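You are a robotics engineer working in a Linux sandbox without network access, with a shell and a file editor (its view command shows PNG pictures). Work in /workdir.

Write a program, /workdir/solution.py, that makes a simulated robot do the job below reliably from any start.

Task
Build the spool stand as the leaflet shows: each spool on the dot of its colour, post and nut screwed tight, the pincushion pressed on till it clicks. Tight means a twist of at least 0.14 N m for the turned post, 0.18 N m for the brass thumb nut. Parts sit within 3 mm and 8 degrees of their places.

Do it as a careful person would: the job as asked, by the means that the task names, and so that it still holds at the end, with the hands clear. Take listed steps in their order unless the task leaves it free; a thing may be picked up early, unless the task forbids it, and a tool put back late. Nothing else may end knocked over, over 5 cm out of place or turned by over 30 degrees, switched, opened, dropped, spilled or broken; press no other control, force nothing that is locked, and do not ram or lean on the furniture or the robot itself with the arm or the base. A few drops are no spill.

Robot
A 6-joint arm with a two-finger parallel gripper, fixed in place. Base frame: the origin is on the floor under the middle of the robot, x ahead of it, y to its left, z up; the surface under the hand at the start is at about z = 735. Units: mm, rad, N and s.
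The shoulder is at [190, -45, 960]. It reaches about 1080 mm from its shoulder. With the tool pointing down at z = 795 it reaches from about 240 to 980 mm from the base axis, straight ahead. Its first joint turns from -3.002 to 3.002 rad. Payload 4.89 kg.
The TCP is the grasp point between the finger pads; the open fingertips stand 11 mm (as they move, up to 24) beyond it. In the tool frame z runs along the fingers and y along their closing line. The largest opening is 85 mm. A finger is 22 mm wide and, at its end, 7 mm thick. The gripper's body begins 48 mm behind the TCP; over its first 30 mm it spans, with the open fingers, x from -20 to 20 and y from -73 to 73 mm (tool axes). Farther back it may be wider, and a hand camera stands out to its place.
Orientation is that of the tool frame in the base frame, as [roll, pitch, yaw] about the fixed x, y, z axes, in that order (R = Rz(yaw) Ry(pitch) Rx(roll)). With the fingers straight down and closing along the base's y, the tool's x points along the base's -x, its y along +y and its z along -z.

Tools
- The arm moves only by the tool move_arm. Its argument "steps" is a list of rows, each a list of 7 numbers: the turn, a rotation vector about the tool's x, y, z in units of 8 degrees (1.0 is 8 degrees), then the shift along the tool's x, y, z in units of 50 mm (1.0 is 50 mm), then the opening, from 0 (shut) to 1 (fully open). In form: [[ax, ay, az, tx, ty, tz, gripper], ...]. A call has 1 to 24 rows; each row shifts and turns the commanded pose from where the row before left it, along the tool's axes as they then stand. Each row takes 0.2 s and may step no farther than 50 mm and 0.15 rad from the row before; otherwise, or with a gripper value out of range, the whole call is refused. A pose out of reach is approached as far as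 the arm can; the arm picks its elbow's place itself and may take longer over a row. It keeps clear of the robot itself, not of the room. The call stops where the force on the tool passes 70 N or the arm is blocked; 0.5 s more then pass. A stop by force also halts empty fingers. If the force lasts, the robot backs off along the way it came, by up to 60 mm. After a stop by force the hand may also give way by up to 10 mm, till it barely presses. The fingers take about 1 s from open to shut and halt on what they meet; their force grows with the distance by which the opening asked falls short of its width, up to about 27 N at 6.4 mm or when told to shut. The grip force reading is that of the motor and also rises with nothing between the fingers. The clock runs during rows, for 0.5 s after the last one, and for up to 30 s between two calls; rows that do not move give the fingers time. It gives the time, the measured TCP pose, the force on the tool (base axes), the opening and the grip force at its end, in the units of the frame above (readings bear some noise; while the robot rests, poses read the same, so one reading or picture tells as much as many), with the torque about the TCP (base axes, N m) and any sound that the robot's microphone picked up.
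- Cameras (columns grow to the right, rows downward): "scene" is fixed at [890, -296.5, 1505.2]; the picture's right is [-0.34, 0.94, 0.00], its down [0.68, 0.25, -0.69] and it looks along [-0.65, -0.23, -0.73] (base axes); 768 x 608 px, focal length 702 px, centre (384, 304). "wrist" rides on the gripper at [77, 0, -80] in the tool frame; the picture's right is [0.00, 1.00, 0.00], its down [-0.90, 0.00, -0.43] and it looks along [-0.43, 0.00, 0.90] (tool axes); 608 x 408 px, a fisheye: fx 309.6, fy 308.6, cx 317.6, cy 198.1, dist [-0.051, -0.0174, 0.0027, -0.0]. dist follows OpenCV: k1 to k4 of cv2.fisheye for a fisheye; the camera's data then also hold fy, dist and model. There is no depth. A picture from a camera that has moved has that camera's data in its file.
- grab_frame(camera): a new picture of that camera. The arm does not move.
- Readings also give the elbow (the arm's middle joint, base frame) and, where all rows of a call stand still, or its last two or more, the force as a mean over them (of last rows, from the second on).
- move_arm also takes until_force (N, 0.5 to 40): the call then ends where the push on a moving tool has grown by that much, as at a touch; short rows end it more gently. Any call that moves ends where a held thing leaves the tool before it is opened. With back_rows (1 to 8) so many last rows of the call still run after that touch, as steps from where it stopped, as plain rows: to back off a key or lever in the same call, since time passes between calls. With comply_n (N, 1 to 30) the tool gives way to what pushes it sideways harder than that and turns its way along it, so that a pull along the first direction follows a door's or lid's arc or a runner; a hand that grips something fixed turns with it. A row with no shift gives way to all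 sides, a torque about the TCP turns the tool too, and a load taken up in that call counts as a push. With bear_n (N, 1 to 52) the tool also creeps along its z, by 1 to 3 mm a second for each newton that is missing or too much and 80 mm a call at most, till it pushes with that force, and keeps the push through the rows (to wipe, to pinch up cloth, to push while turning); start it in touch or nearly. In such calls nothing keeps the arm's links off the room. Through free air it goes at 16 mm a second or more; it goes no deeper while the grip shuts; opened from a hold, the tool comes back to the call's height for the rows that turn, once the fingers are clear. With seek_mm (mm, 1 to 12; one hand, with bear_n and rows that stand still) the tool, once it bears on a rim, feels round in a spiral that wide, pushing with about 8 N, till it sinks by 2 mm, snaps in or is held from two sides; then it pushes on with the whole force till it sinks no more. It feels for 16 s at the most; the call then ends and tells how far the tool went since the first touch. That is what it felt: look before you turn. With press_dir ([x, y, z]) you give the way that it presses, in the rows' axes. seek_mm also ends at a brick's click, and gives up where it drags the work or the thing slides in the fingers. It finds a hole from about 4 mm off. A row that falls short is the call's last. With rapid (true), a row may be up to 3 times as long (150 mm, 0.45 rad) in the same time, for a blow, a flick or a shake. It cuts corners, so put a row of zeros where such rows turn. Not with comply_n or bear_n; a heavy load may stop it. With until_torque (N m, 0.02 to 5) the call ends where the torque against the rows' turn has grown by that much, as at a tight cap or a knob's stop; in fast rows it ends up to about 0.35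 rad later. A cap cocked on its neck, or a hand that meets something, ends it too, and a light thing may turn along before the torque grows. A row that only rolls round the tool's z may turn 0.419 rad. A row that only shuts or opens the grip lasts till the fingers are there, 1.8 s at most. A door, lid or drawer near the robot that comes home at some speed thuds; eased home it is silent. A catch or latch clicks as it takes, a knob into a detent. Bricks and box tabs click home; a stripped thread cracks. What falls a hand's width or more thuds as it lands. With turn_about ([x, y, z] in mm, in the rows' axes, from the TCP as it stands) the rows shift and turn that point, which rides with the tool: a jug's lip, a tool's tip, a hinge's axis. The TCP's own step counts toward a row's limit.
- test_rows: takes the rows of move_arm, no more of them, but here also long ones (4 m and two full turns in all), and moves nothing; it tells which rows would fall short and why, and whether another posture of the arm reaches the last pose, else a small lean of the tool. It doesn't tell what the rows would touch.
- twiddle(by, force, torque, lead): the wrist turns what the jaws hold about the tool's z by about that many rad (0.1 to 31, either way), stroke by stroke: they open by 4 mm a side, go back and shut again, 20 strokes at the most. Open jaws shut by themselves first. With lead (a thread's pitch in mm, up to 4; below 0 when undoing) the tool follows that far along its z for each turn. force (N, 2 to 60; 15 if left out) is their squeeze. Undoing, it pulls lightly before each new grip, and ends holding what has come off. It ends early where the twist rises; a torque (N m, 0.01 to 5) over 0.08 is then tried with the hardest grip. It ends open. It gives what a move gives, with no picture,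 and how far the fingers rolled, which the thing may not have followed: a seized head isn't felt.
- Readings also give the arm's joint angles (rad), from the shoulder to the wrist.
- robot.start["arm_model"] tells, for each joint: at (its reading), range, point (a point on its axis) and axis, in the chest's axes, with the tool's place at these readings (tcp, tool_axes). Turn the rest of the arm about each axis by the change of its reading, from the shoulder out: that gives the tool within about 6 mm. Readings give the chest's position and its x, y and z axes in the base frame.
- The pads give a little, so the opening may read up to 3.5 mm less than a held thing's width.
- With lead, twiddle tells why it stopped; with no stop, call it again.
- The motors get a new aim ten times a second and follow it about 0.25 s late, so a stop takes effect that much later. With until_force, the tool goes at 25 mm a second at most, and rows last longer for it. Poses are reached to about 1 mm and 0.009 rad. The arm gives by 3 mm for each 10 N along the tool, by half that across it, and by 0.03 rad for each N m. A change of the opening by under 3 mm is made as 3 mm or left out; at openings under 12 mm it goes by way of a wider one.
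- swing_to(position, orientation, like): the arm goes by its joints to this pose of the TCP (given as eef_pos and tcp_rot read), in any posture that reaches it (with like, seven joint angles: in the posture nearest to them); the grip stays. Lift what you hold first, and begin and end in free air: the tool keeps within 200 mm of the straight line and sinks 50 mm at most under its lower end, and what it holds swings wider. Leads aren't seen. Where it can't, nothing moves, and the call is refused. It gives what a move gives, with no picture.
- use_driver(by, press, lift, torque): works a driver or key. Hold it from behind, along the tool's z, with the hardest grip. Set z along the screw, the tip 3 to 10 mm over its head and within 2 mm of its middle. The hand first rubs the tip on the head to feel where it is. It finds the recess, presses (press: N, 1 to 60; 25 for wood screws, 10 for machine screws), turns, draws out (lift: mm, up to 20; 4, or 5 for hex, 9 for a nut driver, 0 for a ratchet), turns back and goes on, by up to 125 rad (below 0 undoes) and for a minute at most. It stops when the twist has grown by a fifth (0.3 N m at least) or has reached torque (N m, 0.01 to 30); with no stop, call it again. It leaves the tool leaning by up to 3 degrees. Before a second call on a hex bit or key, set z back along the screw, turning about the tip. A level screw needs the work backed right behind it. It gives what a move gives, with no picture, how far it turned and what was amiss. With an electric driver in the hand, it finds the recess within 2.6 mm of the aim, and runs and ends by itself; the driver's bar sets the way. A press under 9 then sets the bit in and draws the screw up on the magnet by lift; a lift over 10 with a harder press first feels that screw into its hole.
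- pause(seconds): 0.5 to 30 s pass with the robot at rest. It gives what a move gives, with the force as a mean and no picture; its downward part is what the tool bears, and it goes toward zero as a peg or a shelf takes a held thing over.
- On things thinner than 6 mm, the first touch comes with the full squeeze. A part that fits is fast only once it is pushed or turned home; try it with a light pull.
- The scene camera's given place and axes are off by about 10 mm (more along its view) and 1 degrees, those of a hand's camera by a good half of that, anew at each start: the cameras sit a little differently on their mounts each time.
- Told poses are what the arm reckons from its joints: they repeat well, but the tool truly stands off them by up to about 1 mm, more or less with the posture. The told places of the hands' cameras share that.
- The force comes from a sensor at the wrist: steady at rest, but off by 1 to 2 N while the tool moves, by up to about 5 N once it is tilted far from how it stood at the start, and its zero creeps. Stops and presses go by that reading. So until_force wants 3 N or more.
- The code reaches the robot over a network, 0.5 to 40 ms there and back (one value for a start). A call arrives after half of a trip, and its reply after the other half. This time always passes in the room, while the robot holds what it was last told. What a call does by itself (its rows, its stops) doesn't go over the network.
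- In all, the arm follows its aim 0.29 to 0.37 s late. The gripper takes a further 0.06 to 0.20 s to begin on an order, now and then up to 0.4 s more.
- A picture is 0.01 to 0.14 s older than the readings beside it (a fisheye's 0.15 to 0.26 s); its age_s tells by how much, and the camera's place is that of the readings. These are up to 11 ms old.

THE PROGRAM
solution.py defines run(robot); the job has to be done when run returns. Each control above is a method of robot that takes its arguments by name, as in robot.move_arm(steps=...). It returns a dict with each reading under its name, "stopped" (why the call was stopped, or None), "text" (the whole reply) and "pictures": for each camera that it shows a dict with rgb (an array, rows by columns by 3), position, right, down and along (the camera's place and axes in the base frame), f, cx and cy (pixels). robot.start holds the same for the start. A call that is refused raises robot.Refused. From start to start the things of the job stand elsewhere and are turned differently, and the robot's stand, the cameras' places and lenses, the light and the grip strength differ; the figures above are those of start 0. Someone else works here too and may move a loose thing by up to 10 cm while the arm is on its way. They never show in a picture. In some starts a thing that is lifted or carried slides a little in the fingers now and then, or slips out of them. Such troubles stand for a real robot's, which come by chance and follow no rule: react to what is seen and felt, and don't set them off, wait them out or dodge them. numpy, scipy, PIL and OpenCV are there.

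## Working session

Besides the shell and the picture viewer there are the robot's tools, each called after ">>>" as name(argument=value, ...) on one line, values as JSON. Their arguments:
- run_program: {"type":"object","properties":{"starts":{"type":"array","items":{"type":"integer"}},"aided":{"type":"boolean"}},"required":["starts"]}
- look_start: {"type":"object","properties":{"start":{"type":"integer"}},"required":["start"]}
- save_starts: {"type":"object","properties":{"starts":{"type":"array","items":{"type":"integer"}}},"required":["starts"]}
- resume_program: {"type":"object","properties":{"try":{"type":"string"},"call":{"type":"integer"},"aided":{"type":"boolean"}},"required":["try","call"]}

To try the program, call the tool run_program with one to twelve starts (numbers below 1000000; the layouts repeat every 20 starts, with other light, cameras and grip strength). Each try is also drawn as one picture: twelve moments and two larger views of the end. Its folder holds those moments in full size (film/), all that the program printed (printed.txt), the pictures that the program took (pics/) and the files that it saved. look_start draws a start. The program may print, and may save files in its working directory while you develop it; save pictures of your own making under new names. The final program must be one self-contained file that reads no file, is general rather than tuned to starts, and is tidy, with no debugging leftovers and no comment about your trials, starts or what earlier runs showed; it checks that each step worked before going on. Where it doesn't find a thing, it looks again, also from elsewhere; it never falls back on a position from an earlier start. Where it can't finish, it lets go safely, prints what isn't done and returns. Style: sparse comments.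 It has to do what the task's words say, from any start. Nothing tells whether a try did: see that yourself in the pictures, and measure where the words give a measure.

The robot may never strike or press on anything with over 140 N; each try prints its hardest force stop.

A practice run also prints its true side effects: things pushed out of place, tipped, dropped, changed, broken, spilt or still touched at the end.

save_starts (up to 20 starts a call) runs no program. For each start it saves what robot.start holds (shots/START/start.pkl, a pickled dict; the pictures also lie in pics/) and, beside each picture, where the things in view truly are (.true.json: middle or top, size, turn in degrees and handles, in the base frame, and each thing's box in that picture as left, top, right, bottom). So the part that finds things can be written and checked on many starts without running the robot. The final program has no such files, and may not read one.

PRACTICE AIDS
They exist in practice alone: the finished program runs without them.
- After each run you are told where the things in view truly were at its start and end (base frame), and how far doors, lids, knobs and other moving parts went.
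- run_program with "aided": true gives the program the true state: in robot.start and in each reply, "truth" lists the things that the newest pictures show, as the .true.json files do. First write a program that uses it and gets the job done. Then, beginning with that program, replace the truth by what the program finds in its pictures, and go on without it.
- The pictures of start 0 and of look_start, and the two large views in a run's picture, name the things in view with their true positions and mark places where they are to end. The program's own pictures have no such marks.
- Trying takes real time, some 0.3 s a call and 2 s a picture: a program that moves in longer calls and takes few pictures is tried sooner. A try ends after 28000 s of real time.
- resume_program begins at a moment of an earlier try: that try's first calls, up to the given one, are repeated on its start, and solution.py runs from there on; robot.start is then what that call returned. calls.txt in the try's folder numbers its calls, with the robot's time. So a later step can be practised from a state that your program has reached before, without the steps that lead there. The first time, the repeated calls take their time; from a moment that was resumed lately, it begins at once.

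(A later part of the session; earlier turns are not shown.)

```bash
cd /workdir; cat src/i_room*; cat dev/z_debug.py dev/z_stage.py dev/lg.py dev/sum.sh
```

```text
# ---------------------------------------------------------------- planning

YAWS = np.arange(-17, 9) * PI / 12
TABLE_SPAN, SURE, HOVER = 440.0, 0.33, 55.0
# Where a standing part is gripped: at which height, and how far the fingertips reach past it.
GRIPS = {POST: (75, 12), NUT: (24, 12), TIER: (17, 6.5), BOBBIN: (7, 5), THIMBLE: (14, 8),
         CUSHION: (10, 7.5), **dict.fromkeys(SPOOLS, (28, 11.5))}
LYING_GRIPS = {POST: 55, NUT: 23, BOBBIN: 6, THIMBLE: 11, CUSHION: 17, **dict.fromkeys(SPOOLS, 22)}
REVERSIBLE = {BOBBIN, *SPOOLS}


def grip_width(shape):
    return 2 * float(shape.girth(GRIPS[shape][0]))


def upright_tilt(held):
    """The hand's tilt at which the held part stands upright."""
    return np.arctan2(held.axis[0], -held.axis[2])


def pose_holding(held, base, yaw, tilt):
    return pose_of(base - hand_axes(yaw, tilt) @ held.base, yaw, tilt)


def kept_above(pose, level, *openings):
    """The pose, raised if the fingers would touch a surface at this level."""
    fingers = np.concatenate([cloud for opening in openings for cloud in finger_points(opening, 50)])
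    return raised(pose, max(level + 2 - pose[2] - (fingers @ hand_axes(*pose[3:])[2]).min(), 0))


class Room:
    """What stands on the table, and which hand poses keep clear of it."""

    def __init__(self, arm, stand, views):
        self.arm, self.stand = arm, stand
        self.level = stand.centre[2] - FOOT_TOP
        self.loose, self.sure, self.refuted, self.ground = [], set(), [], None
        self.take_stock(views, stand.centre, TABLE_SPAN)
        self.ground = Ground(views, stand.centre, self.level, self.bodies())
        self.loose = [body for body in self.loose if self.on_table(body)]

    def bodies(self, without=None):
        return self.stand.bodies() + [body for body in self.loose if body is not without]

    def obstacles(self, without=None):
        pins = [Body(cylinder(TIER_RING + 2, 25), body.base) for body in self.loose
                if body.shape is TIER and body is not without]
        return self.bodies(without) + self.stand.bare_pins() + pins

    def missing(self, shape):
        return (sum(slot.shape is shape and not slot.filled for slot in self.stand.slots)
                - sum(body.shape is shape for body in self.loose))

    def on_table(self, body):
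        """False for the likenesses of parts that the leaflet shows."""
        return self.ground is None or self.ground.room(body.middle) > -20

    def plausible(self, score, body):
        refuted = any(other.shape is body.shape and norm(other.middle - body.middle) < 5
                      for other in self.refuted)
        return (score > (SURE if refuted else 0.17) and self.on_table(body)
                and all(other.distance(body.middle) > 5 for other in self.bodies()))

    def note(self, body, sure=True):
        self.loose.append(body)
        if sure:
            self.sure.add(body)

    def refute(self, body):
        self.loose.remove(body)
        self.refuted.append(body)

    def take_stock(self, views, centre, span, level=None):
        """Brings the list of loose parts up to date with the pictures."""
        for body in list(self.loose):
            seen = best_views(views, body.middle, 4)
            if (len(seen) > 1 and norm((body.middle - centre)[:2]) < span
                    and locate(body, seen, 4, others=self.bodies(body))[0] < 0.08):
                self.loose.remove(body)
        for shape in sorted(GRIPS, key=lambda shape: -shape.size):
            fits = []
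            for lean in LEANS[shape]:
                sure = sum(fit[0] > SURE and self.plausible(*fit) for fit in fits)
                if sure < self.missing(shape):
                    fits += search(shape, lean, views, level or self.level, centre, span,
                                   self.bodies())
            for score, body in sorted(fits, key=lambda fit: -fit[0]):
                if self.missing(shape) > 0 and self.plausible(score, body):
                    self.note(body, score > SURE)

    def gaps(self, pose, opening, obstacles, held=None):
        """How far the arm stays from the table, the things that belong there, and each obstacle."""
        balls = hand_balls(round(opening))
        if held:
            balls = np.r_[balls, held.balls()]
        points, radii = pose[:3] + balls[:, :3] @ hand_axes(*pose[3:]).T, balls[:, 3]
        joints = self.arm.posture(pose)
        if joints is not None:
            pivots = self.arm.chain(joints)[2]
            links = np.linspace(pivots[2:-1], pivots[3:], 6).reshape(-1, 3)
            points, radii = np.r_[points, links], np.r_[radii, np.full(len(links), 58)]
        gaps = [(points[:, 2] - radii).min() - self.level,
                (self.ground.distance(points) - radii).min()]
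        for body in obstacles:
            near = norm(points - body.middle) - radii < body.shape.size + 30
            if near.any():
                gaps.append((body.distance(points[near]) - radii[near]).min())
        return np.array(gaps)

    def crowding(self, pose, opening, obstacles, rise=50):
        """A cost for coming straight down to this pose: 0 with room all round."""
        above = raised(pose, rise)
        strain = max(self.arm.strain(pose), self.arm.strain(above))
        if strain == np.inf:
            return strain
        gaps = np.r_[self.gaps(pose, opening, obstacles), self.gaps(above, opening, obstacles)[2:]]
        return (strain + (np.maximum(10 - gaps[1:], 0) ** 2).sum()
                + 100 * np.clip(1.5 - gaps, 0, None).sum())

    def grasps(self, body):
        """Ways to take the part: (penalty, (yaw, tilt, roll), height of the grip, bite)."""
        shape = body.shape
        if not body.lying:
            return [(100 * abs(tilt), (yaw, tilt, 0), *GRIPS[shape])
                    for yaw in YAWS for tilt in (0, 0.3, -0.3)]
        height, toward = LYING_GRIPS[shape], np.arctan2(body.axis[1], body.axis[0])
        ends = (0, 1) if shape in REVERSIBLE else (0,)
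        # Taken at a slant, a lying part can be stood up; taken otherwise it is only moved.
        slant = PI / 4 if shape in (POST, NUT) else min(np.arccos(body.axis[2]) - 0.57, 1.1)
        heights = (height, 35, 72, 20) if shape is POST else (height,)
        return ([(0, (toward + k * PI, slant, 0), height, 6.5)
                 for k in range(-3, 3) if k % 2 in ends]
                + [(150 + 50 * abs(tilt) + 150 * abs(roll) + 2 * abs(h - height),
                    (toward + k * PI, tilt, roll), h, 8)
                   for k in range(-2, 3) for h in heights
                   for tilt in (0, 0.4, -0.4, 0.7) for roll in (0, 0.2, -0.2, 0.35, -0.35)])

    def best_grasp(self, body):
        """The cheapest way to take the part: (cost, pose, opening)."""
        obstacles, width = self.obstacles(body), grip_width(body.shape)
        best = (np.inf, None, None)
        for penalty, angles, height, bite in sorted(self.grasps(body)):
            place = body.at(height) - hand_axes(*angles)[:, 2] * (fingertip(width) - bite)
            for spare in (16, 9):
                cost = penalty + 2 * abs(angles[0] - self.arm.pose[3]) + 6 * (16 - spare)
                if cost < best[0]:
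                    pose = kept_above(pose_of(place, *angles), body.lowest, width, width + spare)
                    cost += self.crowding(pose, width + spare, obstacles)
                if cost < best[0]:
                    best = (cost, pose, width + spare)
        return best

    def feasible_grasp(self, body):
        """The best grasp that the arm manages: (pose, opening)."""
        while True:
            _, pose, opening = self.best_grasp(body)
            if pose is None:
                self.arm.barred.clear()
                self.refute(body)
                raise Trouble(f"the {body.shape.name} is out of reach")
            above = self.route(raised(pose, HOVER), opening, None)[-1]
            if self.arm.manages([above, raised(pose, HOVER), pose]):
                return pose, opening
            self.arm.barred.append(pose)

    def best_placing(self, slot, held, yaws):
        """The yaw for putting the part on: clear of the rest, with the camera on the outside."""
        obstacles, inward = self.obstacles(), self.stand.direction(slot) + PI

        def cost(yaw):
            pose = pose_holding(held, self.stand.point(slot, slot.rest), yaw, upright_tilt(held))
            view = 30 * (1 - np.cos(yaw - inward)) if slot.ring else 3 * abs(yaw + 1.2)
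            return view + self.crowding(pose, grip_width(slot.shape) + 10, obstacles, 70)

        return min((cost(yaw), yaw) for yaw in yaws)

    def free_place(self, held, tilt):
        """A pose for putting the held part down on bare table, where it is easy to take again."""
        shape, obstacles = held.shape, self.obstacles()
        spots = self.stand.centre - FOOT_TOP * UP + lattice(FLAT, 320, 20)
        space = np.min([self.ground.room(spots) - 25]
                       + [body.distance(spots + 10 * UP) for body in obstacles], 0)
        worth = np.minimum(space, shape.size + 45) - 0.04 * norm(spots - self.arm.place)
        best = (np.inf, None)
        for _ in range(6):
            spot, lack = spots[worth.argmax()], -3 * worth.max()
            worth[norm(spots - spot) < 50] = -np.inf
            for yaw in YAWS[::2]:
                axis = hand_axes(yaw, tilt) @ held.axis
                body = resting(shape, spot, self.level, np.arctan2(norm(axis[:2]), axis[2]),
                               np.arctan2(axis[1], axis[0]))
                pose = kept_above(pose_holding(held, body.base, yaw, tilt), self.level,
                                  self.arm.width)
                cost = (lack + 3 * abs(yaw - self.arm.pose[3])
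                        + self.crowding(pose, self.arm.width + 14, obstacles))
                if cost < best[0] and body.lying:
                    cost += self.best_grasp(body)[0]
                if cost < best[0]:
                    best = (cost, pose, body)
        if best[1] is None:
            raise Trouble("there is no free place on the table")
        return best[1:]

    def lifted(self, pose, opening, held, strain=0.0):
        """The pose, within reach and raised till the hand is well clear of everything."""
        pose, obstacles = self.arm.nearest(pose, strain), self.obstacles()
        while self.gaps(pose, opening, obstacles, held).min() < 20 and pose[2] < self.level + 360:
            pose = self.arm.nearest(raised(pose, 10), strain)
        return pose

    def route(self, goal, opening, held):
        """Poses from above the hand to above the goal, high enough to pass over everything."""
        start = self.arm.pose
        change = goal - start
        count = int(max(norm(change[:2]) / 30, norm(change[3:]) / 0.125)) + 2
        strain = min(max(self.arm.strain(start), self.arm.strain(goal)), 200) + 10
        path = np.array([self.lifted(pose, opening, held, strain)
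                         for pose in np.linspace(start, goal, count)])
        steps = np.abs(np.arange(count)[:, None] - np.arange(count))
        heights = (path[:, 2] - 25 * np.maximum(steps - 1, 0)).max(1)
        path[:, 2] = np.minimum(np.maximum.accumulate(heights),
                                np.maximum.accumulate(heights[::-1])[::-1])
        return [self.arm.nearest(pose, strain) for pose in path]


# ---- DEBUG
import pickle,time,traceback
np.set_printoptions(precision=1,suppress=True,linewidth=200)
LOG=[];JOB=[None]
def _t(): return f"[{JOB[0].arm.reading['time_s']:.0f}s p{len(LOG)}]"
def _wrap(cls,name,after):
    f=getattr(cls,name)
    def g(self,*a,**k):
        pre=copy.deepcopy((getattr(self,'centre',None),getattr(self,'red',None),getattr(self,'twist',None))) if cls is Stand else getattr(self,'held',None)
        r=f(self,*a,**k);after(self,pre,r,*a,**k);return r
    setattr(cls,name,g)
def _b(b): return None if b is None else (b.shape.name,b.base.copy(),b.axis.copy())
def _look(j,pre,v):
    LOG.append(dict(pic={k:x for k,x in PIC[0].items()},hand=v.hand,w=v.opening,mount=j.mount,tint=j.tint,held=_b(j.held),truth=TRUTH[0],
      stand=j.stand and (j.stand.centre.copy(),j.stand.red,j.stand.twist,[s.height for s in j.stand.slots]),loose=j.room and [_b(b) for b in j.room.loose],t=j.arm.reading['time_s']))
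_wrap(Job,'look',_look)
PIC=[None];TRUTH=[None];SC=[]
_locate=locate
def locate(*a,**k):
    r=_locate(*a,**k);SC.append(r);del SC[:-8];return r
def _true(b):
    c=[(norm(np.array(t['centre'])-b.middle),t) for t in TRUTH[0] or [] if b.shape.name.split()[-1] in t['name'] and 'leaflet' not in t['name']]
    if not c: return ''
    t=min(c,key=lambda x:x[0])[1];return f" err{b.middle-t['centre']} tilt{t['tilt']}"
_wrap(Job,'confirm',lambda j,p,r,b:print(_t(),' confirm',b.shape.name,'%.2f'%max([s[0] for s in SC if s[1] is r]+[0]),r.middle,'lean %.1f'%np.arccos(r.axis[2]),'d',r.middle-b.middle,_true(r)))
_wrap(Job,'take',lambda j,p,r,s:print(_t(),'TAKE',s.name,'w',j.arm.width,'%.2f'%SC[-1][0],'held',j.held.base,'tilt %.2f'%upright_tilt(j.held),'pose',j.arm.pose[3:]))
def _tr(j,pre,r,v):
    b=pre.carried(*v.hand);n,s,f=SC[-3:];d=lambda q:(q.middle-b.middle)@v.hand[1]
    print(_t(),'  track near %.2f'%n[0],'free %.2f'%f[0],d(f[1]),'%.0fdeg'%np.degrees(norm(f[1].axis-b.axis)),'slid %.2f'%s[0],'%.1f'%d(s[1])[2],'CHANGED' if j.held is not pre else '',_true(r))
_wrap(Job,'track',_tr)
_wrap(Stand,'sight',lambda s,p,r,*a:print(_t(),'  stand',r,'%.2f'%getattr(s,'match',0),s.centre,'d',s.centre-p[0],'red %.1f tw %.1f'%(np.degrees(s.red),np.degrees(s.twist))))
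_wrap(Job,'engaged',lambda j,p,r,s:print(_t(),' depth %.1f of %.1f'%(j.depth(s),s.tip-s.rest),'F',j.arm.reading['force'],'off',(j.held.carried(j.arm.place,j.arm.axes).base-j.stand.point(s,s.rest))@turn(j.arm.pose[3]*UP)))
_wrap(Job,'seen_at',lambda j,p,r,s,v:print(_t(),' seen',r is not None,'%.2f'%SC[-1][0],SC[-1][1].base-j.stand.body(s).base,_true(j.stand.body(s))))
_wrap(Job,'twist',lambda j,p,r:print('%.2f'%r,end=' '))
_wrap(Job,'tighten',lambda j,p,r,*a:print(_t(),'TIGHT %.2f'%r))
_wrap(Job,'press',lambda j,p,r,*a:print(_t(),'PRESS',r,j.arm.clicked))
_wrap(Job,'set_down',lambda j,p,r,*a:print(_t(),'SET DOWN',j.room.loose[-1].middle,j.room.loose[-1].axis))
_wrap(Room,'take_stock',lambda r,p,_,*a:print(_t(),'STOCK',' '.join(f"{b.shape.name[:3]}{'' if b in r.sure else '?'}{'_' if b.lying else ''}({b.middle[0]:.0f},{b.middle[1]:.0f})" for b in r.loose)))
PF=[0]
_wrap(Job,'measure_twist',lambda j,p,r:print(_t(),'TWIST %.1f'%np.degrees(j.stand.twist),[t['yaw']%72-36 for t in TRUTH[0] or [] if 'upper tier' in t['name']]))
def _mv(j,p,r,*g,**k):
    if r and k.get('step')!=1: print(_t(),'  TOUCH',j.arm.place-g[-1][:3],j.arm.reading['force'],j.arm.pose[3:])
_wrap(Job,'move',_mv)
class Spy:
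    def __init__(s,r): s.r=r;s.start=r.start;s.Refused=r.Refused
    def __getattr__(s,n):
        def f(**k):
            o=getattr(s.r,n)(**k)
            if n=='grab_frame': PIC[0]=o['pictures']['wrist'];TRUTH[0]=o.get('truth')
            else:
                h=[l for l in o['text'].split('\n') if 'heard' in l]
                if h: print(_t(),'   ',h,o['force']);PF[0]=o['force']
                if n=='twiddle': print(_t(),'twiddle',o['fingers rolled'],o['stopped'],o['eef_pos'])
                elif o['stopped'] and 'by as much as was ask' not in o['stopped']: print(_t(),'   stop:',o['stopped'],o['eef_pos'])
                if 'out of reach' in o['text']: print(_t(),'REACH',o['text'].partition('as far as the arm can')[2].partition('\n')[0][:110],o['joint angles'],JOB[0].arm.pose)
            return o
        return f
_init=Job.__init__
def _i(s,r): JOB[0]=s;_init(s,r)
Job.__init__=_i
_run=run
def run(robot):
    t0=time.process_time()
    try: _run(Spy(robot))
    except Exception: print(traceback.format_exc())
    finally:
        print('cpu %.0f'%(time.process_time()-t0));print(' '*1500);pickle.dump(LOG,open('log.pkl','wb'))

def _run(robot):
    j=Job(robot);j.begin()
    for shape in (SPOOLS[0],BOBBIN,THIMBLE,CUSHION,SPOOLS[3],CUSHION,THIMBLE):
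        print('=====',shape.name)
        try:
            j.fetch(shape)
            pose,body=j.room.free_place(j.held,1.0)
            c=[j.room.lifted(pose_of(pose[:3],y,1.45),j.spread,j.held) for y in YAWS[::2] if j.arm.strain(pose_of(pose[:3]+40*UP,y,1.45))==0]
            pose=next(p for p in sorted(c,key=lambda p:p[2]) if j.arm.manages([p]));print('drop from',pose)
            j.travel(pose);j.arm.opening=j.arm.width+25;j.held=None;j.arm.grip(j.arm.opening);j.missed_at=j.arm.place;j.arm.wait(2);j.rise(40)
            keep=[b for b in j.room.loose if b.shape is shape]
            for b in keep: j.room.sure.discard(b)
        except Trouble as t: print('stage',t);continue
        for attempt in range(6):
            try: j.fetch(shape);j.set_down();break
            except (Trouble,Lost) as t: print(shape.name,t)
        for b in keep:
            if b in j.room.loose: j.room.sure.add(b)
    j.withdraw()
from data import *
SH={s.name:s for s in GRIPS}
def B(t): return t and Body(SH[t[0]],t[1],t[2])
def getlog(run):
    return pickle.load(open(glob.glob(f'/workdir/runs/{run}*/log.pkl')[0],'rb'))
def view(L,i):
    e=L[i];k=L[-1];v=View(e['pic'],k['mount']);v.pic=e['pic'];v.mask_hand(e['hand'],e['w'],3);v.balance(k['tint']);return v
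def stand(L,i):
    c,r,t,h=L[i]['stand'];s=Stand(np.r_[c,r]);s.twist=t
    for sl,x in zip(s.slots,h): sl.height=x
    return s
def over(L,i,bs,c=None,size=260,k=2.5,bare=False):
    v=view(L,i);c=v.pixel(bs[0].middle if c is None else c).astype(int);o=c-size//2
    im=cv2.resize(cv2.getRectSubPix(v.pic['rgb'][:,:,::-1].copy(),(size,size),(float(o[0]+size/2-.5),float(o[1]+size/2-.5))),None,fx=k,fy=k,interpolation=cv2.INTER_CUBIC)
    for n,b in enumerate([] if bare else bs):
        P,_=b.outline(v.place,3)
        for q in bs:
            if q is not b: P=P[~q.hides(P,v.place)]
        for p in (v.pixel(P)-o+.5)*k-.5: cv2.circle(im,(int(round(p[0])),int(round(p[1]))),1,(0,255,0) if n==0 else (255,255,0),-1)
    cv2.putText(im,str(i+1),(4,20),0,.7,(255,255,255),2);return im
def show(L,ps,cols=3,**kw):
    ims=[]
    for p in ps:
        i=p-1;j=min(i+1,len(L)-1);h=B(L[i]['held'] or L[j]['held'])
        bs=([h.carried(*L[i]['hand'])] if h else [])+stand(L,j).bodies()[::-1]
        ims.append(over(L,i,bs,**kw))
    mont(ims,'/workdir/dev/a.png',cols)
#!/bin/bash
# short summary of a debug run
for d in "$@"; do for f in /workdir/runs/$d*/printed.txt; do echo "== $f"
grep -v -E "track|stand True" $f | python3 -c "
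import sys,re
for l in sys.stdin:
    l=l.rstrip()
    if not l.strip(): continue
    m=re.search(r'depth (-?[\d.]+) of ([\d.]+)',l)
    if m and float(m[1])>.8*float(m[2]) and float(m[1])<float(m[2])+2 and float(m[2])>4: continue
    if 'seen True' in l and float(l.split('seen True')[1].split()[0])>.25: continue
    if ' confirm ' in l:
        sc=float(re.search(r' (\d\.\d\d) \[',l)[1]);d=[abs(float(x)) for x in re.search(r' d \[(.*?)\]',l)[1].split()]
        if sc>.35 and max(d)<4: continue
    if 'TAKE' in l and re.search(r'tilt -?0.0\d',l) and float(re.search(r' (\d\.\d\d) held',l)[1])>.3: continue
    if 'twiddle' in l and 'None' in l: continue
    print(l[:270 if 'STOCK' in l else 170])
"; grep CHANGED $f | cut -c1-150; done; done
```

```bash
cd /workdir; sed -n 1,290p src/j_job*
```

```text
# ---------------------------------------------------------------- the job

SURVEY = [(-260, 120, 0), (-260, -100, 0), (0, -100, 0), (240, -100, 0), (240, 120, 0),
          (0, 120, 0), (190, -150, PI), (-130, -150, PI)]
CALIBRATION = [(-1.57, 0.6), (-3.6, 0), (-2.1, -0.35), (-0.5, 0), (1.1, 0.1)]
PECKS = 1.2 * np.array([(0, 0), (-1, 0), (1, 0), (0, 1), (0, -1), (-2, 0), (2, 0),
                        (-1, 1), (1, 1), (-1, -1), (1, -1)])
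# How much farther from the camera a held part looks than it is.
PARALLAX = {POST: -0.6, NUT: -0.7, THIMBLE: -0.7, CUSHION: 0.6}
TWISTS = {POST: (0.28, 0.17), NUT: (0.31, 0.22)}  # N m: aimed for, and the least accepted
PITCH = 1.25
NUT_DRAG = 0.015  # how far the tier turns along as the nut is tightened


def facing(direction):
    """The yaw for this direction that is farthest from the wrist's limits."""
    return wrap(direction + 1.2) - 1.2


class Job:
    def __init__(self, robot):
        self.robot, self.arm = robot, Arm(robot)
        self.mount, self.tint = np.zeros(6), None
        self.stand = self.room = self.held = self.missed_at = self.unreached = None
        place, axes = View(robot.start["pictures"]["wrist"]).told
        self.camera = (place - self.arm.place) @ self.arm.axes, self.arm.axes.T @ axes

    # Moving

    @property
    def spread(self):
        return max(self.arm.width, self.arm.opening)

    def move(self, *goals, **options):
        """Returns whether a touch ended the move, if it was to feel for one."""
        stop = self.arm.move(*goals, **options)
        self.check_hold(stop)
        if stop == "out of reach":
            self.unreached = np.array(goals[-1])
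            raise OutOfReach("the arm did not reach")
        if stop and "until_force" not in options:
            raise Trouble(f"the arm stopped: {stop}")
        return bool(stop)

    def check_hold(self, stop=None):
        if self.held and ("left the tool" in (stop or "")
                          or self.arm.width < grip_width(self.held.shape) - 7):
            name, self.held, self.missed_at = self.held.shape.name, None, self.arm.place
            raise Trouble(f"the {name} slipped out")

    def travel(self, goal):
        """Goes over everything to the goal. Where the arm gets stuck, it draws in and goes on."""
        for _ in range(3):
            try:
                return self.fly(goal)
            except OutOfReach:
                inward, tilt = unit(EASY - self.arm.pose[:2]), self.arm.pose[4]
                self.arm.move(self.arm.pose + [*(40 * inward), 10, 0, -0.25 * tilt, 0])
        self.fly(goal)

    def fly(self, goal):
        if self.room is None:
            return self.move(goal)
        path = self.room.route(goal, self.spread, self.held)
        for leg in path[:1], path[1:], [goal]:
            if np.abs(np.array(leg) - self.arm.pose).max() > 1e-6:
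                self.move(*leg)

    def rise(self, height):
        self.move(raised(self.arm.pose, height), step=20)

    def release(self):
        self.held = None
        self.arm.grip(self.arm.width + 11)

    # Looking

    def look(self):
        self.arm.wait()
        self.check_hold()
        view = View(self.robot.grab_frame(camera="wrist")["pictures"]["wrist"], self.mount)
        axes = view.told[1] @ self.camera[1].T
        self.arm.sync((view.told[0] - axes @ self.camera[0], axes))
        view.mask_hand((self.arm.place, axes), self.arm.width, 12 if self.tint is None else 3)
        if self.tint is not None:
            view.balance(self.tint)
        return view

    def look_from(self, place, yaw, tilt):
        """A picture with the camera at this place, or as near to it as the arm reaches."""
        pose = self.arm.nearest(pose_of(place - hand_axes(yaw, tilt) @ self.camera[0], yaw, tilt))
        self.travel(self.room.lifted(pose, self.spread, self.held) if self.room else pose)
        return self.look()

    def look_at(self, point, distance, yaw, tilt):
        place = point - distance * hand_axes(yaw, tilt) @ [-0.35, 0, 0.937]
        return self.look_from(place, yaw, tilt)

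    def survey(self, centre, yaw=-PI / 2):
        self.arm.opening = 0
        above = np.r_[centre[:2], NOMINAL_TABLE + 395]
        return [self.look_from(above + [x, y, 0], facing(yaw + about), 0.25)
                for x, y, about in SURVEY]

    def begin(self):
        """Finds the foot, calibrates the hand's camera on it, and takes stock of the table."""
        views = [View(picture) for picture in self.robot.start["pictures"].values()]
        centre, span = self.arm.place, 700
        for attempt in range(4):
            self.move(pose_of([*self.arm.place[:2], NOMINAL_TABLE + 325], self.arm.pose[3]))
            score, *foot = max(spot_foot(view, centre, span) for view in views)
            if score > 0.6:
                centre = np.array(foot[:2])
            else:
                centre = centre + 0.5 * (self.robot.start["pictures"]["scene"]["position"][:2] - centre[:2])
            views, span = self.survey(centre), 440
            score, *foot = max(spot_foot(view, centre, 120) for view in best_views(
                views, np.r_[centre, NOMINAL_TABLE], 3))
            if score < 0.7:
                continue
            foot = np.insert(foot, 2, NOMINAL_TABLE + FOOT_TOP)
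            self.arm.opening = 85
            close = [self.look_at(foot[:3], 200, *angles) for angles in CALIBRATION]
            foot, mount, quality = calibrate(views + close, foot)
            if quality > 0.5:
                break
        else:
            raise Trouble("the foot was not found")
        self.mount, self.tint, views = mount, table_tint(close, foot), views + close
        for view in views:
            view.remount(mount)
            view.mask_hand(view.hand, view.opening, 3)
            view.balance(self.tint)
        self.stand = Stand(foot)
        self.room = Room(self.arm, self.stand, views)

    def look_round(self):
        """Searches about the place where a part went missing."""
        spot, self.missed_at = np.r_[self.missed_at[:2], self.room.level], None
        self.travel(self.arm.nearest(raised(self.arm.pose, 30), self.arm.strain(self.arm.pose)))
        self.arm.opening = 0
        views = [self.look_at(spot, 270, yaw, 0) for yaw in (-2.7, -1.2, 0.3)]
        self.room.take_stock(views, spot, 150)

    def look_for(self, shape):
        """Searches the whole table and then the stand, from other sides each time."""
        room, centre = self.room, self.stand.centre
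        for yaw in -3.3, -PI / 2, 0.2:
            if self.known(shape):
                return
            views = self.survey(centre, yaw)
            room.take_stock(views, centre, TABLE_SPAN)
            if not any(body in room.sure for body in self.known(shape)):
                views += [self.look_at(centre, 260, about, 0.35) for about in (-3.6, -2.1, -0.6, 1)]
                room.take_stock(views, centre, 130)
                room.take_stock(views, centre, FOOT_RADIUS, centre[2])
                if self.stand.tier.filled:
                    room.take_stock(views, centre, TIER.radius, centre[2] + TIER_SEAT + 7.5)
        if not self.known(shape):
            raise Lost(f"the {shape.name} was not found")

    def known(self, shape):
        return [body for body in self.room.loose if body.shape is shape]

    def confirm(self, body):
        """Measures a loose part anew from close by."""
        view, others = self.look(), self.room.bodies(body)
        trials = [body, body.moved(axes=turn(PI * UP))][:1 + body.lying]
        score, seen = max((locate(trial, [view], 14, FLAT, UP, 0.3 * body.lying, others)
                           for trial in trials), key=lambda fit: fit[0])
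        for lean in LEANS[body.shape] if score < 0.4 else ():
            other = locate_resting(body.shape, body.middle, body.lowest, lean, [view], 14, others)
            if other[0] > max(1.15 * score, 0.3):
                score, seen = other
        if score < (0.16 if body in self.room.sure else 0.27):
            self.room.refute(body)
            if body in self.room.sure:
                self.missed_at = body.middle
            raise Trouble(f"the {body.shape.name} is not where it was")
        self.room.loose.remove(body)
        self.room.note(seen)
        return seen

    def track(self, view):
        """Follows the held part if it has slid in the fingers. Returns it as it is in the room."""
        body, views = self.held.carried(*view.hand), [view.unmasked()]
        (x, y, z), others = view.hand[1].T, self.stand.bodies() + self.stand.bare_pins()
        near, slid = (locate(body, views, span, z[None], others=others) for span in (2, 18))
        score, fit = slid if slid[0] > max(1.4 * near[0], 0.22) else near
        free = locate(fit, views, 7, np.array([x, z]), y, 0.25, others)
        if free[0] > max(1.8 * score, 0.33):
            score, fit = free
        if score > 0.15 and norm(fit.base - body.base) > 1.0:
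            body, self.held = fit, fit.within(*view.hand)
        return body

    def sight(self):
        """Measures the held part and the stand anew."""
        view = self.look()
        others = [self.track(view)] if self.held else []
        if not self.stand.sight(view, others):
            pose, before = self.arm.pose, self.stand.centre.copy()
            self.find_stand()
            if norm(self.stand.centre - before) > 4:
                raise Trouble("the stand has been moved")
            self.travel(pose)
        return view

    def find_stand(self):
        views = [self.look_from(self.stand.centre - 360 * hand_axes(yaw, 0.3)[:, 2], yaw, 0.3)
                 for yaw in (-3.3, -1.4, 0.5)]
        for view in views if self.held else []:
            view.mask([self.held.balls()[:, :3]], 8)
        self.stand.seek(views)
        for view in views * 2:
            self.stand.sight(view)

    # Handling

    def take(self, shape):
        if self.missed_at is not None:
            self.look_round()
        if not self.known(shape):
            self.look_for(shape)
        body = min(self.known(shape), key=lambda b: (b not in self.room.sure, b.lying))
        for measured in range(4):
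            pose, opening = self.room.feasible_grasp(body)
            off = raised(pose, HOVER) - self.arm.pose
            if measured and norm(off[:3]) < 15 and norm(off[3:]) < 0.2 or measured == 3:
                break
            self.arm.opening = opening
            self.travel(raised(pose, HOVER))
            body = self.confirm(body)
        self.arm.opening = opening
        self.move(raised(pose, HOVER - 3))
        if self.move(pose, step=5, until_force=5):
            if self.arm.place[2] > pose[2] + 3:
                self.move(raised(pose, HOVER), step=20)
                self.arm.barred.append(pose)
                raise Trouble(f"the hand met something on its way to the {shape.name}")
            self.rise(1)
        self.room.loose.remove(body)
        if abs(self.arm.grip(0) - grip_width(shape)) > 4.5:
            self.missed_at = body.middle
            self.arm.grip(opening)
            self.rise(HOVER)
            raise Trouble(f"the {shape.name} was not caught")
        view = self.look()
        side = self.arm.axes[:, 1] * [1, 1, 0]
        body = body.moved(side * ((self.arm.place - body.middle) @ self.arm.axes[:, 1]))
        body = locate(body, [view.unmasked()], 3, FLAT, UP, 0.1 * body.lying)[1]
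        if shape in REVERSIBLE and body.axis @ self.arm.axes[:, 2] > 0:
            body = Body(shape, body.at(shape.height), -body.axis)
        self.held = body.within(*view.hand)
        self.arm.barred.clear()

    def set_down(self):
        """Puts the held part on bare table: standing if the grip allows it, else lying."""
        shape, tilt = self.held.shape, upright_tilt(self.held)
        if abs(tilt) < (1.3 if shape is CUSHION else 0.72):  # the pincushion rights itself
            tilt = np.clip(tilt, -0.6, 0.6)
        else:
            tilts = [wrap(tilt + side * lean) for lean in sorted(LEANS[shape]) for side in (1, -1)]
            tilt = min(tilts, key=lambda t: max(-0.65 - t, t - 0.85, 0))
        pose, body = self.room.free_place(self.held, tilt)
        self.travel(raised(pose, 20))
        self.move(pose, step=2, until_force=4)
        self.release()
        self.room.note(body if body.lying else resting(shape, body.middle, body.lowest))
        self.rise(HOVER)

    def fetch(self, shape):
        """Gets the part into a grip in which it can be held upright."""
        for _ in range(4):
            if not self.held:
                self.take(shape)
            if abs(upright_tilt(self.held)) < (0.95 if shape in TWISTS else 0.45):
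                return
            self.set_down()
        raise Trouble(f"the {shape.name} could not be stood up")

    def depth(self, slot):
        """How far the held part's underside is below the tip of its pin."""
        base = self.held.carried(self.arm.place, self.arm.axes).base
        return self.stand.point(slot, slot.tip)[2] - base[2]

    def lower(self, slot, bottom):
        """Goes down till the part stops sinking, giving way where it rubs on the pin."""
        for _ in range(5):
```

```bash
cd /workdir; sed -n 291,560p src/j_job*
```

```text
            before = self.depth(slot)
            if not self.move(bottom, step=1, until_force=4) or self.depth(slot) < max(before + 1, 2):
                return
            bottom[:2] = self.arm.pose[:2]

    def engaged(self, slot):
        self.track(self.look())
        return self.depth(slot) > 0.55 * (slot.tip - slot.rest)

    def insert(self, slot):
        """Lowers the held part over its pin, and lets go only once it has sunk onto it."""
        yaws = YAWS
        if slot.shape is CUSHION:
            view = self.look()
            seam = seam_direction(self.held.carried(*view.hand), view)
            yaws = YAWS[::3] + wrap(self.arm.pose[3] + self.stand.red - seam - YAWS[0], PI / 4)
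        cost, yaw = self.room.best_placing(slot, self.held, yaws)
        if cost == np.inf:
            raise Trouble("the stand is out of reach with this grip")

        def pose(height, aside=(0, 0)):
            base = self.stand.point(slot, height) + turn(yaw * UP) @ [*aside, 0]
            return pose_holding(self.held, base, yaw, upright_tilt(self.held))

        # The tier would hide the stand, so it is held to one side for the first look.
        self.travel(pose(slot.tip + 22, (85 * (slot.shape is TIER), 0)))
        self.sight()
        self.move(pose(slot.tip + 22))
        for aside in (PECKS if slot.ring else 2 * PECKS[:5]) + [PARALLAX.get(slot.shape, 0), 0]:
            self.move(pose(slot.tip + 6, aside), step=5, until_force=5)
            self.sight()
            self.move(pose(slot.tip + 4, aside), step=2)
            bottom = kept_above(pose(slot.rest - 1.5, aside),
                                self.stand.point(slot, slot.rest)[2] - 1.5, self.arm.width)
            self.lower(slot, bottom)
            if self.engaged(slot):
                return
            if not slot.ring:
                self.check_hold(self.arm.feel_round())
                if self.engaged(slot):
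                    return
        raise Trouble(f"the {slot.shape.name} did not go onto its pin")

    def seen_at(self, slot, view):
        body = self.stand.body(slot)
        others = [b for b in self.stand.bodies() if norm(b.base - body.base) > 1e-6]
        score, seen = locate(body, [view], 4, others=others)
        offset = seen.base - body.base
        return offset if score > 0.13 and norm(offset) < (4.8 if score > 0.3 else 2.6) else None

    def check(self, slot):
        """The part's offset from its pin, or None if it cannot be seen there from any side."""
        offset = self.seen_at(slot, self.sight())
        for yaw in facing(self.stand.direction(slot) + PI + np.array([0.5, -0.5])):
            if offset is None:
                self.look_at(self.stand.body(slot).middle, 170, np.clip(yaw, -3.9, 1.5), 0.3)
                offset = self.seen_at(slot, self.sight())
        return offset

    def put_on(self, slot):
        self.arm.clicked = False
        self.insert(slot)
        if slot.shape is CUSHION:
            force, slot.done = self.press(), self.arm.clicked
            if force < 10 and not slot.done:
                raise Trouble("the pincushion did not meet the nut")
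        self.release()
        slot.height = slot.seat if slot.done else slot.rest
        self.rise(35)

    def grip_from_above(self, slot, yaw, offset=0.0):
        """Brings the open fingers down around a part on the stand."""
        (height, bite), width = GRIPS[slot.shape], grip_width(slot.shape)
        height += slot.height - bite + fingertip(width)

        def pose():
            return pose_of(self.stand.point(slot, height) + offset, yaw)

        self.arm.opening = width + 14
        self.travel(raised(pose(), 40))
        self.sight()
        self.move(raised(pose(), 35))
        if self.move(pose(), step=5, until_force=5):
            self.rise(40)
            raise Trouble(f"the hand met the {slot.shape.name}")

    def screw(self, slot):
        middle_yaw = self.arm.reading["joint angles"][0]
        if slot.height > slot.seat:
            self.grip_from_above(slot, middle_yaw)
            for _ in range(6):
                self.arm.reading = self.robot.twiddle(by=31, force=15, torque=0.08, lead=PITCH)
                if self.arm.reading["stopped"]:
                    break
            self.arm.sync()
            slot.height = slot.seat
            self.rise(40)
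        self.grip_from_above(slot, middle_yaw)
        twist = self.tighten(*TWISTS[slot.shape])
        self.rise(40)
        if twist < TWISTS[slot.shape][1]:
            slot.height = slot.seat + 0.5
            raise Trouble(f"the {slot.shape.name} is not tight")

    def twist(self):
        twists = []
        for _ in range(3):
            self.arm.wait()
            twists.append(self.arm.reading["torque"][2])
        return np.mean(twists)

    def tighten(self, aim, least):
        """Turns the part in small steps till it resists enough. Returns the greatest twist."""
        opening, zero, twists = self.arm.opening, self.twist(), [0.0]
        self.arm.grip(0)
        for _ in range(24):
            self.move(self.arm.pose - [0, 0, 0, 0.035, 0, 0])
            twists.append(self.twist() - zero)
            slipping = len(twists) > 12 and least < max(twists) < max(twists[:-10]) + 0.01
            if twists[-1] > aim or slipping:
                break
        self.arm.grip(opening)
        return max(twists)

    def measure_twist(self):
        stand = self.stand
        for yaw in facing(self.arm.pose[3] + np.arange(4) * 1.5):
            self.look_at(stand.point(stand.tier, TIER_SEAT), 200, yaw, 0)
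            if stand.sight_pins(self.sight(), FIFTH / 2):
                stand.twist = wrap(stand.twist, FIFTH)
                return
        raise Trouble("the upper tier's pins were not found")

    def turn_tier(self):
        """Pushes the tier round by a pin till one of its pins points to the red dot."""
        stand, play, way = self.stand, 0.13, 0

        def astride(angle):
            point = stand.centre + TIER_RING * heading(angle) + (TIER_SEAT + 37) * UP
            return pose_of(point, angle + PI)

        for attempt in range(8):
            self.arm.opening = 16
            self.measure_twist()
            error = NUT_DRAG - stand.twist
            if abs(error) < 0.02 + 0.004 * attempt:
                return
            play, way = np.clip(play + error * way, 0.05, 0.25), np.sign(error)
            pin = wrap(stand.red + stand.twist + PI + 1.2, FIFTH) - PI - 1.2
            self.travel(raised(astride(pin), 35))
            if not self.move(astride(pin), step=5, until_force=5):
                arc = np.linspace(pin, pin + error + way * play, 8)
                self.move(*map(astride, arc), step=2, until_force=8)
                self.move(astride(self.arm.pose[3] - PI - way * play), step=2)
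                stand.twist = NUT_DRAG
            self.rise(35)
        raise Trouble("the upper tier did not turn")

    def centre(self, slot, offset):
        """Slides a part that is much wider than its pin to the middle of its place."""
        for attempt in range(4):
            if norm(offset) < 1.2 + 0.2 * attempt:
                return
            self.grip_from_above(slot, facing(self.stand.direction(slot) + PI), offset)
            opening = self.arm.opening
            self.arm.grip(0)
            self.move(self.arm.pose - [*offset, 0, 0, 0])
            self.arm.grip(opening)
            self.rise(35)
            offset = self.check(slot)
            if offset is None:
                break
        raise Trouble(f"the {slot.shape.name} is not in the middle of its place")

    def press(self):
        """Presses straight down in small steps till it clicks. Returns the last force."""
        start, zero, force = self.arm.reading["eef_pos"][2], self.arm.reading["force"][2], 0
        while not self.arm.clicked and force < 54 and self.arm.reading["eef_pos"][2] > start - 6:
            self.move(raised(self.arm.pose, -1.5))
            force = self.arm.reading["force"][2] - zero
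        self.move(pose_of(self.arm.reading["eef_pos"], *self.arm.pose[3:]))
        return force

    def press_with_fingertips(self, slot):
        top = pose_of(self.stand.point(slot, slot.rest + slot.shape.height + fingertip(0)), -1.2)
        self.arm.opening, self.arm.clicked = 0, False
        self.travel(raised(top, 15))
        self.move(raised(top, -6), step=1, until_force=4)
        self.press()
        self.rise(35)
        if not self.arm.clicked:
            raise Trouble("the pincushion did not click")
        slot.height = slot.seat

    def fill(self, slot):
        if not slot.filled:
            self.fetch(slot.shape)
            self.put_on(slot)
        offset = self.check(slot)
        if offset is None:
            self.missed_at, slot.height, slot.done = self.stand.point(slot, 0), None, False
            raise Trouble(f"the {slot.shape.name} is not on its pin")
        if slot.shape is TIER or slot.shape is NUT and slot.height == slot.rest:
            self.turn_tier()
        if slot.shape in TWISTS:
            self.screw(slot)
            if self.check(slot) is None:
                slot.height = slot.rest
                raise Trouble(f"the {slot.shape.name} is not screwed down")
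        if slot.shape is NUT:
            self.measure_twist()
        if slot.shape is THIMBLE:
            self.centre(slot, offset)
        if slot.shape is CUSHION and not slot.done:
            self.press_with_fingertips(slot)
        slot.done = True

    def recover(self, slot, regrip):
        """After a mishap at its pin, the part may sit there after all."""
        at_pin = norm((self.arm.place - self.stand.point(slot, 0))[:2]) < 60
        if self.held and regrip:
            self.set_down()
        if at_pin and not self.held and not slot.filled:
            slot.height = slot.rest
            if self.check(slot) is None:
                slot.height = None

    def build(self):
        self.begin()
        for slot in self.stand.slots:
            for attempt in range(1, 15):
                try:
                    if attempt > 1:
                        self.recover(slot, attempt % 3 == 0)
                    self.fill(slot)
                    break
                except Trouble as trouble:
                    print(f"{slot.shape.name}: {trouble}")
                    if isinstance(trouble, OutOfReach):
                        self.arm.barred.append(self.unreached)
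            else:
                raise Lost(f"the {slot.shape.name} could not be put in place")

    def withdraw(self):
        """Puts down what the hand still holds and lifts the hand clear."""
        for _ in range(3):
            try:
                if self.held:
                    self.set_down()
                clear = pose_of([*self.arm.place[:2], NOMINAL_TABLE + 320], self.arm.pose[3])
                self.travel(self.arm.nearest(clear))
                return
            except Trouble as trouble:
                print(trouble)


def run(robot):
    job = Job(robot)
    try:
        job.build()
    except (Trouble, Lost, robot.Refused) as trouble:
        print(f"Stopping: {trouble}")
    job.withdraw()
    left = [slot.shape.name for slot in job.stand.slots if not slot.done] if job.stand else ["all"]
    print("Not done: " + ", ".join(left) if left else "The spool stand is built.")
```

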